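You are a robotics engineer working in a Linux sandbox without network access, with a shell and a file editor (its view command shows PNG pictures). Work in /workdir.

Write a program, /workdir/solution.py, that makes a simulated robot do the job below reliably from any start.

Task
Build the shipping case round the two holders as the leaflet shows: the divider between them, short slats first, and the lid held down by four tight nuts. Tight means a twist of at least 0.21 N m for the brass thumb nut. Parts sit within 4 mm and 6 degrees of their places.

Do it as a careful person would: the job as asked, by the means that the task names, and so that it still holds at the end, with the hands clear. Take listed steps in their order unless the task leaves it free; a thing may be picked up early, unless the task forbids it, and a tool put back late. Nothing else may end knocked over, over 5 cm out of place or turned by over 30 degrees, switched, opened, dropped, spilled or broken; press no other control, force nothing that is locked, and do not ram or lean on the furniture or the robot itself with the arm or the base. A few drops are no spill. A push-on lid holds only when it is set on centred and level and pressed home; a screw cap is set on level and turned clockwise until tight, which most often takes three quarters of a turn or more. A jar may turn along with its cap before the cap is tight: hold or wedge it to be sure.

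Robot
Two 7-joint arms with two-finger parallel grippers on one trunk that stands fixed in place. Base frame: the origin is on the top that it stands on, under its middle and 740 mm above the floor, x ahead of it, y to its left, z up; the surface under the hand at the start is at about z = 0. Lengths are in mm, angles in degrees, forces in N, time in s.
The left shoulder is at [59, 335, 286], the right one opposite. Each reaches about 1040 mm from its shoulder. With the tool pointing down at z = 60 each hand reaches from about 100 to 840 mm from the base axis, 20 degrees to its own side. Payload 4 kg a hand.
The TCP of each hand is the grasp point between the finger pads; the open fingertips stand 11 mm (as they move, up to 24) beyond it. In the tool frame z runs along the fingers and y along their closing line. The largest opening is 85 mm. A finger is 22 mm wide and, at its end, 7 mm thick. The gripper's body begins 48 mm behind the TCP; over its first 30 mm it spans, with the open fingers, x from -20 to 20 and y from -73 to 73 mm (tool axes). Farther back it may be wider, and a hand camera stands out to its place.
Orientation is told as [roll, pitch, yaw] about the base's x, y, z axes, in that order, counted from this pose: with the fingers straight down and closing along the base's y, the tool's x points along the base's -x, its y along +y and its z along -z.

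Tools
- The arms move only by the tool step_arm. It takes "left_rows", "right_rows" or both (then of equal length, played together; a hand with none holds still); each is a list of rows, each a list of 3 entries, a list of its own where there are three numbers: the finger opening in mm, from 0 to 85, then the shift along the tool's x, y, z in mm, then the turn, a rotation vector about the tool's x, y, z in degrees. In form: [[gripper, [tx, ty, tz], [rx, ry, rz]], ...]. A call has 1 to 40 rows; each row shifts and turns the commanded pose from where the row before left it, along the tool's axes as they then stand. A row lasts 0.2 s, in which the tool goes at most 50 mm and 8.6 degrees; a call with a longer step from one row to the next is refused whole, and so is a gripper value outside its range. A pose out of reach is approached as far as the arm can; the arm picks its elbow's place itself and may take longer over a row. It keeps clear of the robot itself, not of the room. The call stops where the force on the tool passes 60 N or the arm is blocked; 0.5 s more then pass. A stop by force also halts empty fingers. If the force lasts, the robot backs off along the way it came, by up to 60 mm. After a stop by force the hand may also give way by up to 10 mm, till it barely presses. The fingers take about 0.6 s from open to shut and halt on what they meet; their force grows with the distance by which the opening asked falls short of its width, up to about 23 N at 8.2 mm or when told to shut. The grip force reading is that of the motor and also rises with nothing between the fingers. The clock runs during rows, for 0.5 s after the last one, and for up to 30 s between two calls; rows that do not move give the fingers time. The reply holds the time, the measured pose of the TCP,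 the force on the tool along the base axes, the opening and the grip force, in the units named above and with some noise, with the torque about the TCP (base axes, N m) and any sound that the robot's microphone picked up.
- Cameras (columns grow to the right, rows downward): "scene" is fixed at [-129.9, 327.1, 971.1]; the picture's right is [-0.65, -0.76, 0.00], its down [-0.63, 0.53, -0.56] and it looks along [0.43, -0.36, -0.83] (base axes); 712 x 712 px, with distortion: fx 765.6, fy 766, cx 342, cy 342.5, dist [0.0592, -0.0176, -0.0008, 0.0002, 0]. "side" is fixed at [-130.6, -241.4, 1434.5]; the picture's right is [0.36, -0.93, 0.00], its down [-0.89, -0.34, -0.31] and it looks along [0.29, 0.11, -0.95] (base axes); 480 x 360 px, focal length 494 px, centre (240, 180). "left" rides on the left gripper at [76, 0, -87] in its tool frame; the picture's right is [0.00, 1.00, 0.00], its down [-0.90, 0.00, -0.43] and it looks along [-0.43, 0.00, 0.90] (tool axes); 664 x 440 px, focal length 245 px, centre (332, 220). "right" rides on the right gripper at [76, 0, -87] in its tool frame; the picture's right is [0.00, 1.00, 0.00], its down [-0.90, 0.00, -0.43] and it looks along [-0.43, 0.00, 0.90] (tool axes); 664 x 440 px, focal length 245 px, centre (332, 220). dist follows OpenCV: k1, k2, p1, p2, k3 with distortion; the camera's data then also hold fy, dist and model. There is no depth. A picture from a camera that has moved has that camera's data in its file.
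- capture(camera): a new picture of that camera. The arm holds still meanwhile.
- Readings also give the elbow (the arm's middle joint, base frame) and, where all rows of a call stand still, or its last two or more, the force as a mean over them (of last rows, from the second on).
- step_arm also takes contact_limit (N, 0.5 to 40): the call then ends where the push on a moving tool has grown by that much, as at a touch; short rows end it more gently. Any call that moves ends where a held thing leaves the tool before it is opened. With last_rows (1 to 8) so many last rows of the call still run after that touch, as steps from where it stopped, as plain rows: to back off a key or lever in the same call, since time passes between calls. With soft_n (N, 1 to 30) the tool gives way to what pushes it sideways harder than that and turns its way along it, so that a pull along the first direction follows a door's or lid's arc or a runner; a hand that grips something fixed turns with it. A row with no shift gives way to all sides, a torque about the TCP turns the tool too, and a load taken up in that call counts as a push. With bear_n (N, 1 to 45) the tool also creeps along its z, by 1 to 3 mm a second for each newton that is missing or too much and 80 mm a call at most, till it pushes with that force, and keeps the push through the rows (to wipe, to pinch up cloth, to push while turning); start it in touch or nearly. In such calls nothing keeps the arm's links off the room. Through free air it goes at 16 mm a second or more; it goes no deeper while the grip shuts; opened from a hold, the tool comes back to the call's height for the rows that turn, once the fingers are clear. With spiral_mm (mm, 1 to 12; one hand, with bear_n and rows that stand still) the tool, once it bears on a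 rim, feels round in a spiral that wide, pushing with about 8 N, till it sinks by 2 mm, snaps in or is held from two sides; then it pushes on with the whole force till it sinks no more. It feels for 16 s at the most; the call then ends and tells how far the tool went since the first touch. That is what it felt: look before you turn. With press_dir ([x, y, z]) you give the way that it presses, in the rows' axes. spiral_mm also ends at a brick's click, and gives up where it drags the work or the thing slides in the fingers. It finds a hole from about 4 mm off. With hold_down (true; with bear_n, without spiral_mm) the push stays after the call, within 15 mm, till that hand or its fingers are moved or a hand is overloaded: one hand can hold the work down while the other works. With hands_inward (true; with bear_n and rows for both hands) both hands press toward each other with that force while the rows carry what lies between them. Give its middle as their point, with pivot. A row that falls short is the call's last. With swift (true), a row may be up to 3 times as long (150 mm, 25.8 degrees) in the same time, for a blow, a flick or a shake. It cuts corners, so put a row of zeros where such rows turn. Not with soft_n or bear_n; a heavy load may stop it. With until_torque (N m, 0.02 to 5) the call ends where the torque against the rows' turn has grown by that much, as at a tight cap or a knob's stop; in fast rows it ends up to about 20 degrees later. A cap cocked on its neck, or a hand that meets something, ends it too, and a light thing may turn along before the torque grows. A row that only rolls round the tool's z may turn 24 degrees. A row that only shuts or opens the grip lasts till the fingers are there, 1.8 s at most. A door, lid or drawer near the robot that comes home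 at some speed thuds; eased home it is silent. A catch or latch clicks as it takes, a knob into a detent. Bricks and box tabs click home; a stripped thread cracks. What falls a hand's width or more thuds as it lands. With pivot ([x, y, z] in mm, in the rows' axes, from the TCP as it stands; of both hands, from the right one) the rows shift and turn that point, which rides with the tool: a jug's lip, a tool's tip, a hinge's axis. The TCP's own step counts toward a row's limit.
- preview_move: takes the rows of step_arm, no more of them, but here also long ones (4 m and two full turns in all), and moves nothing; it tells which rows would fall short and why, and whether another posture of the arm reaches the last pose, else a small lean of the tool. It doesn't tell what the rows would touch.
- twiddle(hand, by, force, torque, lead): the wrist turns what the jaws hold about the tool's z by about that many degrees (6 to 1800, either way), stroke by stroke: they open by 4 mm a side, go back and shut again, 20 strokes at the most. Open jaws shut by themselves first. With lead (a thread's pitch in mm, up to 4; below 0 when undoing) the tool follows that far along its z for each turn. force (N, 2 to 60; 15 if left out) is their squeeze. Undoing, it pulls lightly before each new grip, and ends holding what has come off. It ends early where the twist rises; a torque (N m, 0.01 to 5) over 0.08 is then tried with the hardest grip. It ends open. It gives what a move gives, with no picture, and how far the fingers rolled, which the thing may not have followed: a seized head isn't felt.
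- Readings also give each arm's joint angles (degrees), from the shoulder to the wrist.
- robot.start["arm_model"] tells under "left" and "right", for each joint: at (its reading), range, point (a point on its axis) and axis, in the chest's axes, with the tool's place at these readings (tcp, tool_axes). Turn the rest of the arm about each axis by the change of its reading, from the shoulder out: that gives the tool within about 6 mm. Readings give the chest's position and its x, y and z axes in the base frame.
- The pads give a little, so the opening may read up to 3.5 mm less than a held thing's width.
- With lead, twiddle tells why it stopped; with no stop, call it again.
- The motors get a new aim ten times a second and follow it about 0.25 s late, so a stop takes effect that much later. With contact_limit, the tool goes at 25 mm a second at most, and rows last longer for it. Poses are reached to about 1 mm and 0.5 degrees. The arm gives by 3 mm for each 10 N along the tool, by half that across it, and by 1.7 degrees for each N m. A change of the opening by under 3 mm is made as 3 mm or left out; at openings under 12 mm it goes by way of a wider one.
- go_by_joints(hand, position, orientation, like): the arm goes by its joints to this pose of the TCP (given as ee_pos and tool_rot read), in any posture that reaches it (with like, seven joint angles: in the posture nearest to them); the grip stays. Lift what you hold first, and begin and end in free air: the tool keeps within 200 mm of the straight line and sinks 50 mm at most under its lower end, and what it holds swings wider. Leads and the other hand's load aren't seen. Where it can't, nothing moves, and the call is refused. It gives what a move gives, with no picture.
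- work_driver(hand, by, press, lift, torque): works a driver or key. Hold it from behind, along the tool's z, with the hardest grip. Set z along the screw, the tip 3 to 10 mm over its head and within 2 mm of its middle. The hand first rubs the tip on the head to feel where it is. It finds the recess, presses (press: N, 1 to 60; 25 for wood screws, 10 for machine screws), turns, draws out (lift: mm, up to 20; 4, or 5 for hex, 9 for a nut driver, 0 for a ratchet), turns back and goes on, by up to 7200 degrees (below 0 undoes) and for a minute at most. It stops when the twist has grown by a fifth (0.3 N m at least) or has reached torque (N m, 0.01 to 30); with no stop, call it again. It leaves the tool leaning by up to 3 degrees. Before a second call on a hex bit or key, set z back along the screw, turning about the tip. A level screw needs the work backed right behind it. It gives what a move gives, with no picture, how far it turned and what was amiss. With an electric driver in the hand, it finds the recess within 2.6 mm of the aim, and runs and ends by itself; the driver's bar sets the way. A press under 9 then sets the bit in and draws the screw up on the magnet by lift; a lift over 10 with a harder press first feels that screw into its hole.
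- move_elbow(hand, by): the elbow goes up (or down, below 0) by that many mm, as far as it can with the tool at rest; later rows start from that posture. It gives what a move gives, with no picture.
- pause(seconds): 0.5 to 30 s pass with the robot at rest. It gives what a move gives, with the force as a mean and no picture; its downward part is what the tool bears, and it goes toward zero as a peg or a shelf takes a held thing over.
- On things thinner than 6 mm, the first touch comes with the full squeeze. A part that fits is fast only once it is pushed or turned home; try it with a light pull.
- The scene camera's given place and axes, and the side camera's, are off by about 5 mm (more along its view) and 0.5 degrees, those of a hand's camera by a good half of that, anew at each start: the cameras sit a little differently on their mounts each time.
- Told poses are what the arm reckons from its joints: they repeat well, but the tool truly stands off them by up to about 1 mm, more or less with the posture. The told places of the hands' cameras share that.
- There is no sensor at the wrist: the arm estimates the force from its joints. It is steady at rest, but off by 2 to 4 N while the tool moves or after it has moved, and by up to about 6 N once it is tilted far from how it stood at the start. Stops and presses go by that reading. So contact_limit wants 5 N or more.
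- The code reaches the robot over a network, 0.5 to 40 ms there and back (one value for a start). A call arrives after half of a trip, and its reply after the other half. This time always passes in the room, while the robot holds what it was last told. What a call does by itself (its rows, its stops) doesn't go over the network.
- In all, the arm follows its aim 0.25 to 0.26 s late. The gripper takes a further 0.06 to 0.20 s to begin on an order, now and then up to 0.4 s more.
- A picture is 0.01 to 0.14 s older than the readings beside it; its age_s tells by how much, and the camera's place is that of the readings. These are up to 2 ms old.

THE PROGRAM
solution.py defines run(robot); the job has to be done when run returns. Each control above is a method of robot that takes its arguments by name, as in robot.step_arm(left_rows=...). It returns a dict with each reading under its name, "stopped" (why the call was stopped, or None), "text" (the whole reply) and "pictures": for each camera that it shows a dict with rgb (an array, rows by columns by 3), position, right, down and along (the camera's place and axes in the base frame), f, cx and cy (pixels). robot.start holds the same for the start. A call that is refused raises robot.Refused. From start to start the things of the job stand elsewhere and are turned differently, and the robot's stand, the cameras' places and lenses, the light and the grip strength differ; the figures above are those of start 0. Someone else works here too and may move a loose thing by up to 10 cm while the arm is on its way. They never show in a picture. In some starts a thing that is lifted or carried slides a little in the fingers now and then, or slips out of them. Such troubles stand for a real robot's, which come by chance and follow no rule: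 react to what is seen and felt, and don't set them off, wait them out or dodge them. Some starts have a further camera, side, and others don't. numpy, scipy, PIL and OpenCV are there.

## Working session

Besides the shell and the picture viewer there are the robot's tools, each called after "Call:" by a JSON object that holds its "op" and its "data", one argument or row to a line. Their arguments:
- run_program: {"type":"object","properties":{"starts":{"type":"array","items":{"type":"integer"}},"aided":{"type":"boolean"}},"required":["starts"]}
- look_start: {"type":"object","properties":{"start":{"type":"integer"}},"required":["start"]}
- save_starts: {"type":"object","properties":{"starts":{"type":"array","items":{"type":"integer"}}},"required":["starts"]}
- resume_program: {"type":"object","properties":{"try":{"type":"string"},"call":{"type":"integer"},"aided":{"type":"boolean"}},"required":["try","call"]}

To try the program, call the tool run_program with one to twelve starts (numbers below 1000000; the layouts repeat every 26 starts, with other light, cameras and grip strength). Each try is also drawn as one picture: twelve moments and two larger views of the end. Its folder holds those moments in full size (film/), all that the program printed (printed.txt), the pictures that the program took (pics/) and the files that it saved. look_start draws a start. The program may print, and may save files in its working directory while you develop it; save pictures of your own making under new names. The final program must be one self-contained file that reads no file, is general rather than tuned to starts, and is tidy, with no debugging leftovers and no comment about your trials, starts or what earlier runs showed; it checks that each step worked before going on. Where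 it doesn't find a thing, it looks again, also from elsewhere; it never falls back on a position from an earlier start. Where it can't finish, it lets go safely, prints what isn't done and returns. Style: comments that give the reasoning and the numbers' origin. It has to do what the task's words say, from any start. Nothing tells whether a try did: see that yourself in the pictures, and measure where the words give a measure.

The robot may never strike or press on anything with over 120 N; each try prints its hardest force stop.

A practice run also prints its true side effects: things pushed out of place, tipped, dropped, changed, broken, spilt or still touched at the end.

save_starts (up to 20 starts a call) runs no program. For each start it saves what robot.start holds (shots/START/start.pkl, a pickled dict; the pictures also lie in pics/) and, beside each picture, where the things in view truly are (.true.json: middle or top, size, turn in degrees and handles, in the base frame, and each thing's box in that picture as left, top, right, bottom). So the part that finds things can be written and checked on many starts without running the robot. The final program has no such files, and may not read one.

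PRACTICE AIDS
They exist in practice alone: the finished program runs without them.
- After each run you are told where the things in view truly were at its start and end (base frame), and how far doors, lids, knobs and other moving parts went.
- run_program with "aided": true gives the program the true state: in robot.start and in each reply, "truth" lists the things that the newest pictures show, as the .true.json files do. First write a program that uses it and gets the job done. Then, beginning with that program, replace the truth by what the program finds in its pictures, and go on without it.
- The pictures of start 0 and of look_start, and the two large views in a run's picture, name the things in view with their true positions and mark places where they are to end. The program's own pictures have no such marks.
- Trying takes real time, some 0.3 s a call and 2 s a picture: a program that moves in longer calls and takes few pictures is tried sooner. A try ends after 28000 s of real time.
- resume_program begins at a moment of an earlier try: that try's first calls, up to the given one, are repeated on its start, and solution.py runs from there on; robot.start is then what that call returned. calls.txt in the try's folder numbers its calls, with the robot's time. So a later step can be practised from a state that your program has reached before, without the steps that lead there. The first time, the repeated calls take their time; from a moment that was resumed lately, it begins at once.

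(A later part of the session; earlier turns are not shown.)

View /workdir/tmp/o1.png

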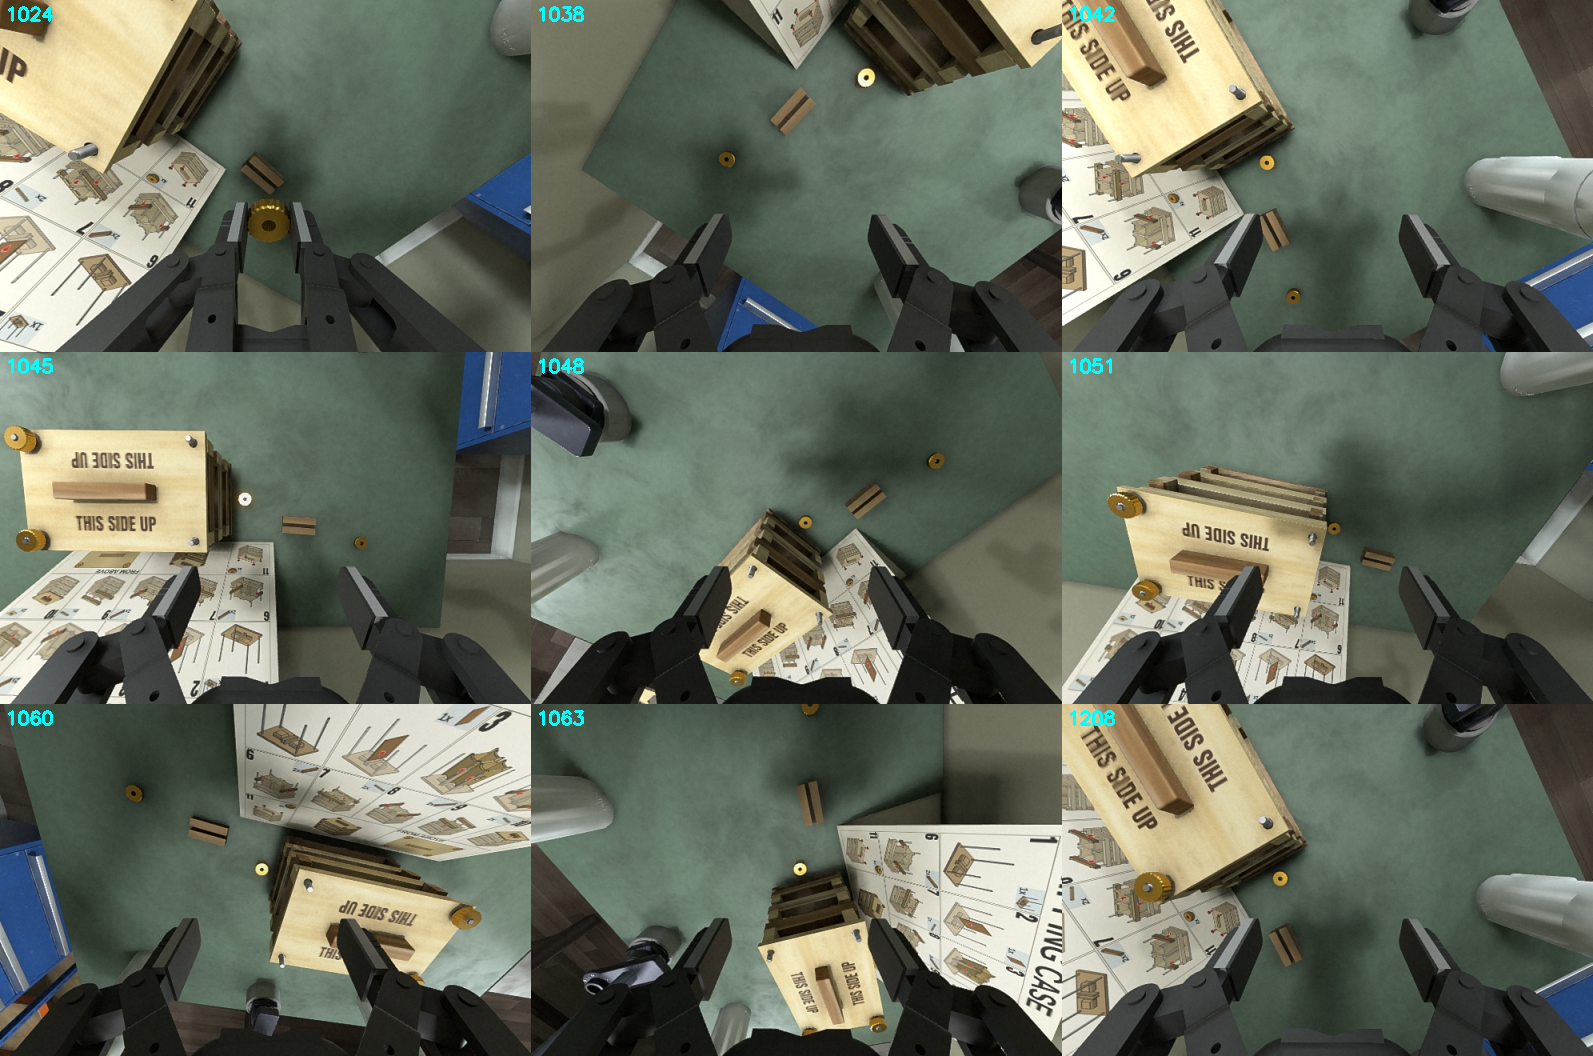

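View /workdir/tmp/o.png

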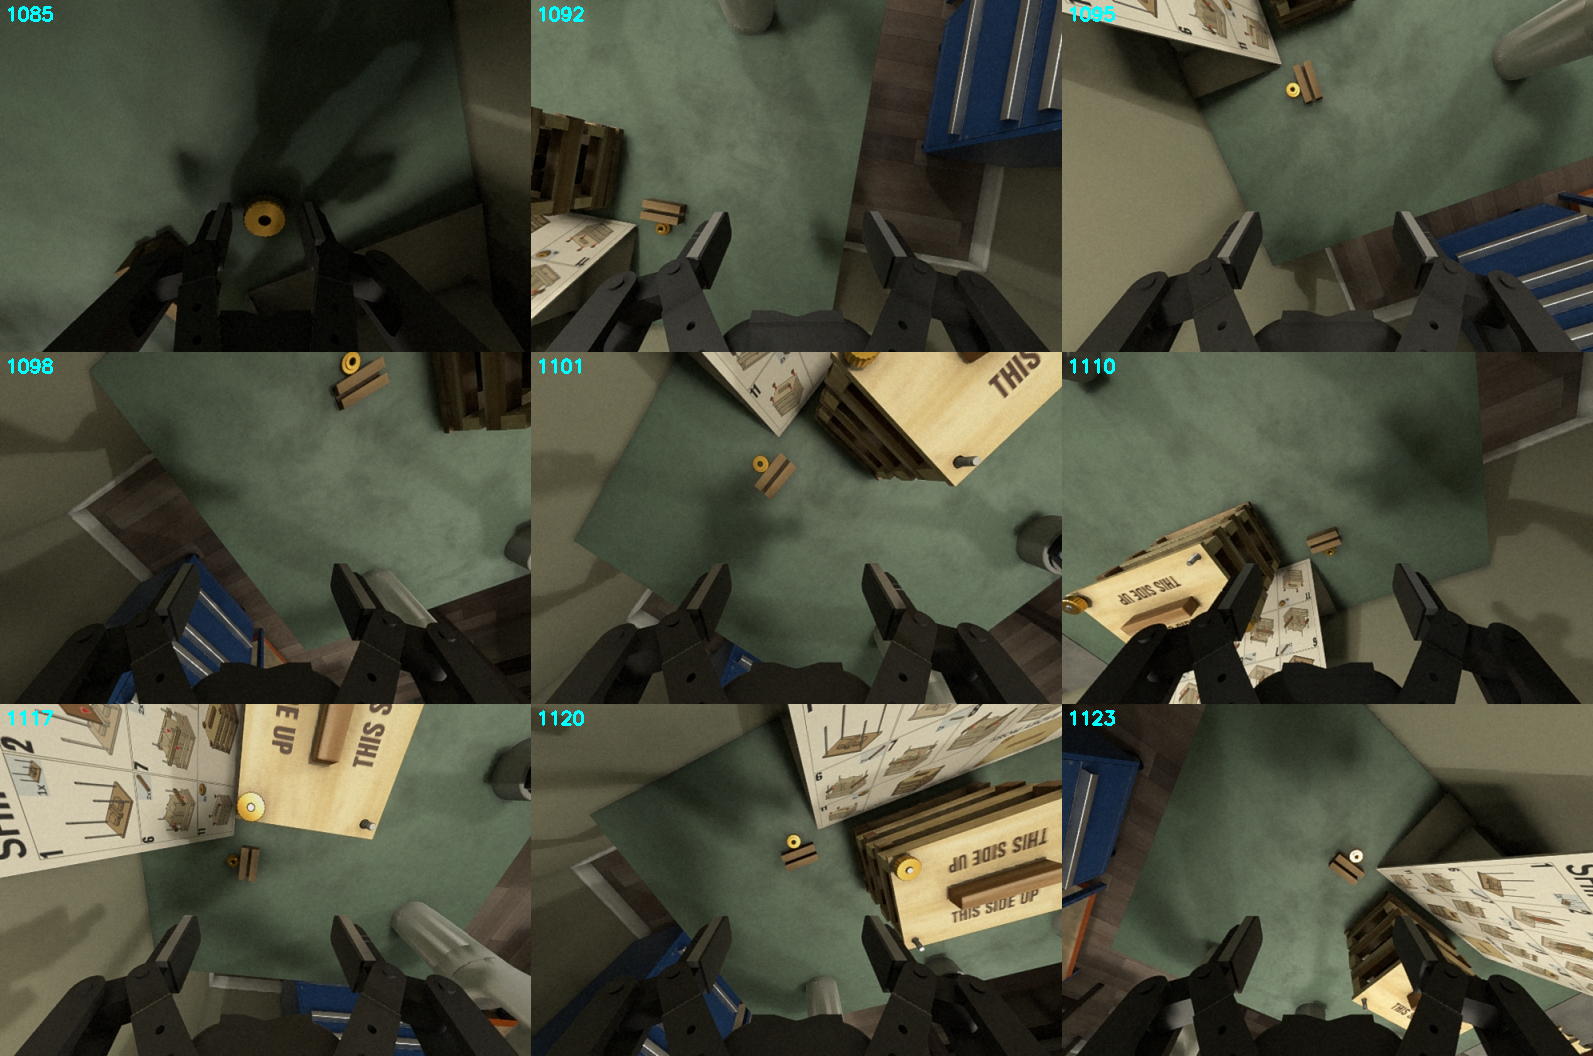

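```bash
cd /workdir && cat dev/p1_geometry.py
```

```text
"""Builds the shipping case: divider, two holders, twelve slats, lid and four thumb nuts.

All seeing is done with the hand cameras. Their mounts are calibrated first; after that every
part is found by laying its known edges over the pictures, on the table before it is gripped
and again in the fingers before it is set down. Lengths are in mm, angles in degrees; a pose
is a 4 x 4 matrix.
"""
import collections
import contextlib
import copy
import functools
import itertools

import cv2
import numpy as np
from scipy import ndimage
from scipy.spatial.transform import Rotation

# Sizes of the parts, triangulated from close pictures. The case's frame lies on the table
# under the middle of its floor, with x along the short side and y along the long one.
ROD_X, ROD_Y, ROD_TOP, ROD_RADIUS = 62.0, 103.0, 199.0, 4.0
PLATE_X, PLATE_Y = 77.0, 118.0          # half sizes of the floor and of the lid
FLOOR_TOP, RAIL_TOP, BLOCK_TOP = 12.0, 34.0, 36.0
SLAT_WIDTH, SLAT_HEIGHT, HOLE_RADIUS = 18.0, 27.0, 5.1
LID_THICKNESS, HANDLE_TOP = 8.0, 34.0
LID_SEAT = FLOOR_TOP + 6 * SLAT_HEIGHT
NUT_RADIUS, NUT_HEIGHT, THREAD_PITCH = 13.0, 15.0, 1.25
NUT_SEAT = LID_SEAT + LID_THICKNESS
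THREAD_TOP = 190.0                      # a nut slides over the rod's plain tip down to here
HOLDER_Y = 47.0                         # middles of the blocks that the holders go over
HOLDER_HEIGHT, HOLDER_TAPER = 158.0, 3.8
DIVIDER_HEIGHT, STAND_BOTTOM = 140.0, 6.0
TABLE_Y = 580.0                         # the table is 1200 wide, and the case stands within 20 of its middle
RODS = [np.array([sx * ROD_X, sy * ROD_Y]) for sy in (-1, 1) for sx in (1, -1)]

X, Y, Z = np.eye(3)
GRAZING = 0.06                          # the sine of the flattest angle at which a face still shows


# ---------------------------------------------------------------- poses and solids

def pose(x=0.0, y=0.0, z=0.0, roll=0.0, pitch=0.0, yaw=0.0):
    out = np.eye(4)
    out[:3, :3] = Rotation.from_euler("xyz", [roll, pitch, yaw], degrees=True).as_matrix()
    out[:3, 3] = x, y, z
    return out


def twist(step):
    """The pose of a shift and a rotation vector."""
    out = pose(*step[:3])
    out[:3, :3] = Rotation.from_rotvec(step[3:], degrees=True).as_matrix()
    return out


def untwist(frame):
    return np.r_[frame[:3, 3], Rotation.from_matrix(frame[:3, :3]).as_rotvec(degrees=True)]


def angles(frame):
    """Roll, pitch and yaw of a pose."""
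    return Rotation.from_matrix(frame[:3, :3]).as_euler("xyz", degrees=True)


def shifted(frame, shift):
    """The pose moved along the base's axes."""
    return pose(*shift) @ frame


def inverse(frame):
    return np.linalg.inv(frame)


def carry(frame, points):
    return np.asarray(points, float) @ frame[:3, :3].T + frame[:3, 3]


def unit(vectors):
    vectors = np.asarray(vectors, float)
    return vectors / (np.linalg.norm(vectors, axis=-1, keepdims=True) + 1e-12)


def apart(a, b):
    """Level distance between two poses."""
    return float(np.linalg.norm(a[:2, 3] - b[:2, 3]))


def differ(a, b):
    """Whether two poses are more than 4 mm or 4 degrees apart."""
    return np.abs(untwist(inverse(a) @ b)).max() > 4


def box(xs, ys, zs, frame=np.eye(4)):
    """A solid: six planes (n, d), with n.p + d < 0 inside."""
    planes = [np.r_[sign * axis, -sign * bound]
              for axis, span in zip((X, Y, Z), (xs, ys, zs))
              for sign, bound in ((-1, min(span)), (1, max(span)))]
    return np.array(planes) @ inverse(frame)


def moved(solids, frame):
    return np.reshape(solids, (-1, 6, 4)) @ inverse(frame)


def clearance(points, solids):
    """How far the points stay outside the solids (never more than the true distance)."""
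    if len(solids) == 0:
        return np.inf
    depth = solids[:, :, :3] @ np.reshape(points, (-1, 3)).T + solids[:, :, 3:]
    return float(depth.max(axis=1).min())


def hidden(points, eye, solids, margin=1.0):
    """For each point: does the sight line from the eye pass through a solid before it?"""
    if len(solids) == 0:
        return np.zeros(len(points), bool)
    at_eye = (solids[:, :, :3] @ eye + solids[:, :, 3] - margin)[:, :, None]
    slope = solids[:, :, :3] @ (points - eye).T
    cut = -at_eye / np.where(np.abs(slope) < 1e-9, 1e-9, slope)
    enter = np.where(slope < 0, cut, 0.0).max(axis=1)
    leave = np.where(slope >= 0, cut, np.inf).min(axis=1)
    before = 1.0 - 4.0 / np.linalg.norm(points - eye, axis=1)
    return (enter < np.minimum(leave, before)).any(axis=0)


# ---------------------------------------------------------------- the gripper's shape

def finger_joint(opening):
    """(y, z) in the tool frame of the pin that carries a finger. It swings on a 57.5 mm link,
    which gives the stated 11 to 24 mm by which the tips stand beyond the TCP."""
    y = 7.5 + opening / 2
    return y, -77.5 + np.sqrt(57.5 ** 2 - (y - 13.2) ** 2)


def tip_reach(opening):
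    return finger_joint(opening)[1] + 44.5


def gripper_pieces(opening):
    """The gripper as boxes (x span, y span, z span, frame) in the tool frame."""
    y, z = finger_joint(opening)
    crank = np.radians(33.3) - np.arcsin((y - 13.2) / 57.5)
    elbow = (30.6 + 31.7 * np.cos(crank), -83.5 + 31.7 * np.sin(crank))
    links = [((13.2, -77.5), (y, z), 19.5, 6.0), (elbow, (y + 18, z - 6.5), 13.5, 6.0),
             ((y + 18, z - 6.5), (y, z), 11.0, 6.0), ((y + 3, z), (y - 2, z + 26), 11.0, 5.0)]
    pieces = []
    for side in (pose(), pose(yaw=180)):
        pieces.append(((-11, 11), (opening / 2, opening / 2 + 7), (z + 5, z + 44.5), side))
        for (y0, z0), (y1, z1), half_x, half in links:
            along = pose(0, y0, z0, roll=np.degrees(np.arctan2(y0 - y1, z1 - z0)))
            length = np.hypot(y1 - y0, z1 - z0)
            pieces.append(((-half_x, half_x), (-half, half), (-half, length + 2), side @ along))
    pieces.append(((-38, 38), (-38, 38), (-150, -64), pose()))      # the palm
    return pieces


CAMERA_AND_WRIST = [((58, 96), (-22, 22), (-115, -78), pose()), ((-48, 85), (-48, 48), (-350, -135), pose())]


@functools.cache
def hand_solids(opening):
    return np.array([box(*piece) for piece in gripper_pieces(opening) + CAMERA_AND_WRIST])


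@functools.cache
def hand_points(opening):
    """Points all over the hand, for testing how near it comes to things."""
    clouds = []
    for *spans, frame in gripper_pieces(opening) + CAMERA_AND_WRIST:
        ticks = [np.linspace(a, b, int(np.clip(abs(b - a) // 9 + 2, 3, 6))) for a, b in spans]
        clouds.append(carry(frame, list(itertools.product(*ticks))))
    return np.vstack(clouds)


# ---------------------------------------------------------------- the parts' shapes

def edge(a, b, faces, count=None, drop=(0, 0, 0), radius=0.0):
    """Sample points of a straight edge, as rows of: point, direction, the normals of the two
    faces that meet there, the way across the second face, and a radius for the flank of a rod.
    The edge shows where either normal reaches GRAZING toward the eye; so a shortened normal
    asks for a squarer view of its face."""
    a, b = np.array(a, float), np.array(b, float)
    length = np.linalg.norm(b - a)
    count = count or int(np.clip(length // 6, 2, 30))
    inset = min(0.3, 3.0 / length)
    return [np.r_[a + (b - a) * t, unit(b - a), faces[0], faces[1], drop, radius]
            for t in np.linspace(inset, 1 - inset, count)]


def ring(x, y, z, radius, count=16, normal=Z, rim=False):
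    """The edge of a hole in a level face; or a disc's rim, which also shows from the disc's side."""
    turns = np.linspace(0, 2 * np.pi, count, endpoint=False)
    return [np.r_[x + radius * c, y + radius * s, z, -s, c, 0, normal, (c, s, 0) if rim else normal, 0, 0, 0, 0]
            for c, s in zip(np.cos(turns), np.sin(turns))]


def placed(rows, frame):
    return [np.r_[carry(frame, row[:3]), np.ravel(row[3:15].reshape(4, 3) @ frame[:3, :3].T), row[15]] for row in rows]


def top_face(xs, ys, z, height, ends=None):
    """The four upper edges of a block."""
    down = (0, 0, -height)
    rows = []
    for x, out in zip(sorted(xs), (-X, X)):
        rows += edge((x, ys[0], z), (x, ys[1], z), (Z, out), ends, down)
    for y, out in zip(sorted(ys), (-Y, Y)):
        rows += edge((xs[0], y, z), (xs[1], y, z), (Z, out), None, down)
    return rows


class Shape:
    """A kind of part. Its origin is the middle of its underside and the fingers close along its y.

    groups: sets of edges, each of which has to show; least: the share of them that the pictures have
    to bear out; solids: the room it fills; inner: points on its material; feet: the points that have
    to find their seat; width: the least that the fingers span; rest: the origin's height on the table;
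    period: the turn after which it looks the same.

    For a part that has fallen, spines: one of each kind of its long edges; holds: frames at which
    the fingers can close along y, each with the width there; flip: how it can be turned over
    and still be the same."""

    def __init__(self, name, groups, least=0.0, solids=(), inner=(), feet=(), width=0.0, rest=0.0, period=180,
                 spines=(), holds=(), flip=np.eye(4)):
        self.name, self.least, self.width, self.rest, self.period = name, least, width, rest, period
        self.edges = np.array([np.r_[row, k] for k, rows in enumerate(groups) for row in rows])
        self.solids, self.inner, self.feet = np.array(solids), np.array(inner, float), np.array(feet, float)
        self.spines, self.holds, self.flip = np.array(spines, float), holds, flip


def slat_shape(name, span):
    """The holes lie at x = +-span, 15 mm from the ends. A face's outline counts where the face is
    seen at 14 degrees or more, its holes from 42 degrees on."""
    x, y, z = span + 15, SLAT_WIDTH / 2, SLAT_HEIGHT / 2
    flanks, ends, holes = [], {-1: [], 1: []}, {-1: [], 1: []}
    for roll, side in itertools.product((0, 90, 180, 270), (-1, 1)):
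        face, (half, out) = pose(z=z, roll=roll), (z, y) if roll % 180 else (y, z)
        flanks += placed(edge((-x, side * half, out), (x, side * half, out), (Z / 4, side * Y / 20),
                              None, -2 * out * Z), face)
        ends[side] += placed(edge((side * x, -half, out), (side * x, half, out), (Z / 4, side * X / 20),
                                  4, -2 * out * Z), face)
        if roll % 180 == 0:
            holes[side] += placed(ring(side * span, 0, out, HOLE_RADIUS, 12, Z / 11), face)
    holds = [(pose(along, 0, z, roll=roll), width) for along in np.linspace(-span, span, int(span // 10) + 1)
             for roll, width in ((0, SLAT_WIDTH), (90, SLAT_HEIGHT))]
    return Shape(name, [flanks, *ends.values(), *holes.values()], 0.7, [box((-x, x), (-y, y), (0, 2 * z))],
                 [(along, 0, z) for along in np.linspace(12 - span, span - 12, 9)], [(span, 0, 0), (-span, 0, 0)],
                 SLAT_WIDTH, spines=[((-x, y, 0), (x, y, 0))], holds=holds, flip=pose(z=2 * z, roll=180))


def lid_shape():
    """The long side and the handle run along x."""
    xs, ys, top = (-PLATE_Y, PLATE_Y), (-PLATE_X, PLATE_X), LID_THICKNESS
    groups = [top_face(xs, ys, top, top), [row for y, x in RODS for row in ring(x, y, top, HOLE_RADIUS, 20)]]
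    solids = [box(xs, ys, (0, top)), box((-50, 50), (-9, 9), (top, HANDLE_TOP))]
    return Shape("lid", groups, 0.65, solids, [(x, y, top) for x in (-85, 85) for y in (-66, 0, 66)],
                 [(x, y, 0) for y, x in RODS], 18.0, spines=[[(x, y, top) for x in xs] for y in ys],
                 holds=[(pose(x, 0, HANDLE_TOP - 12), 18.0) for x in (-38, 38)])


def case_shape():
    floor, rods = top_face((-PLATE_X, PLATE_X), (-PLATE_Y, PLATE_Y), FLOOR_TOP, FLOOR_TOP), []
    solids = [box((-PLATE_X, PLATE_X), (-PLATE_Y, PLATE_Y), (0, FLOOR_TOP))]
    for side in (-1, 1):                # a rail beside the divider's slot, and the block for a holder
        rail = (5.8 * side, 12.0 * side)
        floor += [row for y in rail for row in edge((-40, y, RAIL_TOP), (40, y, RAIL_TOP), (Z, Z), 8)]
        solids.append(box((-40, 40), rail, (0, RAIL_TOP)))
        solids.append(box((-23, 23), (-19, 19), (0, BLOCK_TOP), pose(y=HOLDER_Y * side)))
    for x, y in RODS:
        for side in (-1, 1):            # the tips are sampled densely: under the lid nothing else shows
            rods += edge((x, y, 30), (x, y, NUT_SEAT), (Z, Z), 28, radius=side * ROD_RADIUS)
            rods += edge((x, y, NUT_SEAT + 3), (x, y, ROD_TOP), (Z, Z), 6, radius=side * ROD_RADIUS)
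        rods += ring(x, y, ROD_TOP, ROD_RADIUS - 1, 12)
        solids.append(box((x - 4, x + 4), (y - 4, y + 4), (0, ROD_TOP)))
    return Shape("case", [floor, rods], 0.4, solids, [(x, y, FLOOR_TOP) for x in (-55, 55) for y in (-70, 0, 70)])


def holder_shape():
    """An open tube of four 7 mm boards with notched ends; it widens upward. The wide boards face y."""
    def on_wide(x, z, depth=0.0):
        return x, 29.9 + 0.065 * z - depth, z

    def on_narrow(y, z, depth=0.0):
        return 33.4 + 0.0886 * z - depth, y, z

    wide_top = [(-47.7, 157.7), (-41.5, 157.7), (-26.9, 144.6), (26.9, 144.6), (41.5, 157.7), (47.7, 157.7)]
    narrow_top = [(-28.4, 156.5), (-17.3, 146.5), (17.3, 146.5), (28.4, 156.5)]
    wide_foot = [(-29, 0), (-16.3, 13.2), (16.3, 13.2), (29, 0)]
    narrow_foot = [(-19, 4), (-9.5, 14), (9.5, 14), (19, 4)]
    groups, solids, inner = [], [], []
    for turn in (pose(), pose(yaw=180)):
        wide, narrow, end = carry(turn, unit([(0, 1, -0.065), (1, 0, -0.089), (-1, 0, -0.081)]))
        lines = [([on_board(*point, depth) for point in top], (Z, Z if depth else out)) for depth in (0, 6.8)
                 for on_board, top, out in ((on_wide, wide_top, wide), (on_narrow, narrow_top, narrow))]
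        lines += [([on_wide(-35, 0), on_wide(*wide_top[0])], (wide, end)),
                  ([on_wide(35, 0), on_wide(*wide_top[-1])], (wide, narrow)),
                  ([on_wide(*point) for point in wide_foot], (wide, wide)),
                  ([on_narrow(*point) for point in narrow_foot], (narrow, narrow))]
        groups.append([row for line, faces in lines for a, b in itertools.pairwise(carry(turn, line))
                       for row in edge(a, b, faces, int(min(np.linalg.norm(b - a) // 5 + 1, 12)))])
        for side in (-1, 1):
            inner += list(carry(turn, [on_wide(20 * side, 144.6, 3.4), on_narrow(10 * side, 146.5, 3.4)]))
        for low, high, half in ((0, 75, 38), (75, 145, 44)):
            solids.append(box((-half, half), (-7, 0), (low, high), turn @ pose(y=29.9, roll=-HOLDER_TAPER)))
            solids.append(box((-7, 0), (6 - half, half - 6), (low, high), turn @ pose(x=33.4, pitch=5)))
        solids += [box((34 * x, 48 * x), (25, 40), (144, HOLDER_HEIGHT), turn) for x in (-1, 1)]
    # It can be taken round the outside where it is narrow enough, clear of the hand holes at half height.
    holds = [(pose(z=z), 2 * on_wide(0, z)[1]) for z in (25, 40, 55, 120)]
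    holds += [(pose(z=z, yaw=90), 2 * on_narrow(0, z)[0]) for z in (25, 40, 55)]
    feet = [(x, y, 0) for x in (-27, 27) for y in (-22, 22)]
    corners = [(on_wide(-35, 0), on_wide(*wide_top[0])), (on_wide(35, 0), on_wide(*wide_top[-1]))]
    return Shape("holder", groups, 0.55, solids, inner, feet, 7.5, spines=corners, holds=holds)


def divider_shape():
    top = DIVIDER_HEIGHT
    edges = top_face((-50, 50), (-3, 3), top, top, ends=2)
    for sx, sy in itertools.product((-1, 1), repeat=2):
        edges += edge((50 * sx, 3 * sy, 0), (50 * sx, 3 * sy, top), (sx * X, sy * Y), 12)
        edges += edge((50 * sx, 3 * sy, 0), (0, 3 * sy, 0), (-Z, sy * Y / 11), 5)       # it shows only if it lies
    return Shape("divider", [edges], 0.65, [box((-50, 50), (-3, 3), (0, top))],
                 [(x, 0, z) for x in (-42, 0, 42) for z in (60, 100, top)],
                 [(-40, 0, 0), (40, 0, 0)], 6.0, rest=STAND_BOTTOM, spines=[((50, 3, 0), (50, 3, top))],
                 holds=[(pose(x, 0, z), 6.0) for x in (-38, 0, 38) for z in (12, 70, top - 12)],
                 flip=pose(z=top, roll=180))


def nut_shapes():
    """A knurled disc on a collar of 18 by 5 mm, in each of NUT_LIES with the edges that then show well."""
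    def lying(lie, groups, least, face, period, width=2 * NUT_RADIUS, holds=()):
        solids = [box((-12, 12), (-12, 12), (0, NUT_HEIGHT), lie)]
        inner = carry(lie, [row[:3] for row in ring(0, 0, face, 8.5, 6)])
        return Shape("nut", [placed(rows, lie) for rows in groups], least, solids, inner, [(0, 0, 0)], width,
                     period=period, holds=holds)

    top_hole, bottom_hole = ring(0, 0, NUT_HEIGHT, 4.1, 16), ring(0, 0, 0, 5.1, 16, -Z)
    rims = (ring(0, 0, NUT_HEIGHT, 13.3, 24, rim=True) + ring(0, 0, 5, 13.3, 24, -Z, True)
            + ring(0, 0, 0, 9, 12, -Z, True) + ring(0, 0, NUT_HEIGHT, 4.1, 12) + ring(0, 0, 0, 5.1, 12, -Z))
    for side in (-1, 1):
        rims += edge((0, 0, 5), (0, 0, NUT_HEIGHT), (Z, Z), 3, radius=side * 13.3)
    across_or_along = [(pose(z=NUT_RADIUS), 2 * NUT_RADIUS), (pose(-2.5, 0, NUT_RADIUS, yaw=90), NUT_HEIGHT)]
    return [lying(NUT_LIES[0], [ring(0, 0, NUT_HEIGHT, NUT_RADIUS, 32), top_hole], 0.6, NUT_HEIGHT, 0),
            lying(NUT_LIES[1], [rims], 0.4, 10, 360, NUT_HEIGHT, across_or_along),
            lying(NUT_LIES[2], [ring(0, 0, 5, 13.3, 32, -Z) + bottom_hole], 0.6, 5, 0)]


def leaflet_shape():
    """An A3 sheet on a board that faces -x: its sides and its foot, and the printed frame 10 mm inside."""
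    lines = [[(0, -y, 290), (0, -y, z), (0, y, z), (0, y, 290)] for y, z in ((210, 0), (200, 10))]
    edges = [row for line in lines for a, b in itertools.pairwise(line) for row in edge(a, b, (-X, -X))]
    return Shape("leaflet", [edges], solids=[box((-1, 5), (-214, 214), (-5, 310))])


# The ways a nut can rest, each a quarter turn from the last: upright, on its side and upside down
NUT_LIES = [pose(), pose(-10, 0, NUT_RADIUS, pitch=90), pose(z=NUT_HEIGHT, pitch=180)]
NUT_SHAPES = nut_shapes()
NUT, SHORT, LONG = NUT_SHAPES[0], slat_shape("short slat", ROD_X), slat_shape("long slat", ROD_Y)
LID, CASE, HOLDER, DIVIDER, LEAFLET = lid_shape(), case_shape(), holder_shape(), divider_shape(), leaflet_shape()


class Part:
    """A shape at a pose. support is the share of its edges that the pictures bore out; it is astray
    if it doesn't stand on the table as it was laid out."""

    def __init__(self, shape, frame, support=1.0, astray=False):
        self.shape, self.pose, self.support, self.astray = shape, frame, support, astray

    def solids(self):
        return moved(self.shape.solids, self.pose)

    def resting(self):
        """Its pose set flat on the table, if that is how it stands, so that a fit's small errors
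        don't add up from look to look."""
        x, y, _ = carry(self.pose, self.shape.edges[:, :3].mean(axis=0) * Z)
        return self.pose if self.astray else pose(x, y, self.shape.rest, yaw=angles(self.pose)[2])


def joined(*solids):
    return np.concatenate([np.zeros((0, 6, 4))] + [np.reshape(some, (-1, 6, 4)) for some in solids])


def solids_of(parts):
    return joined(*(part.solids() for part in parts))
```

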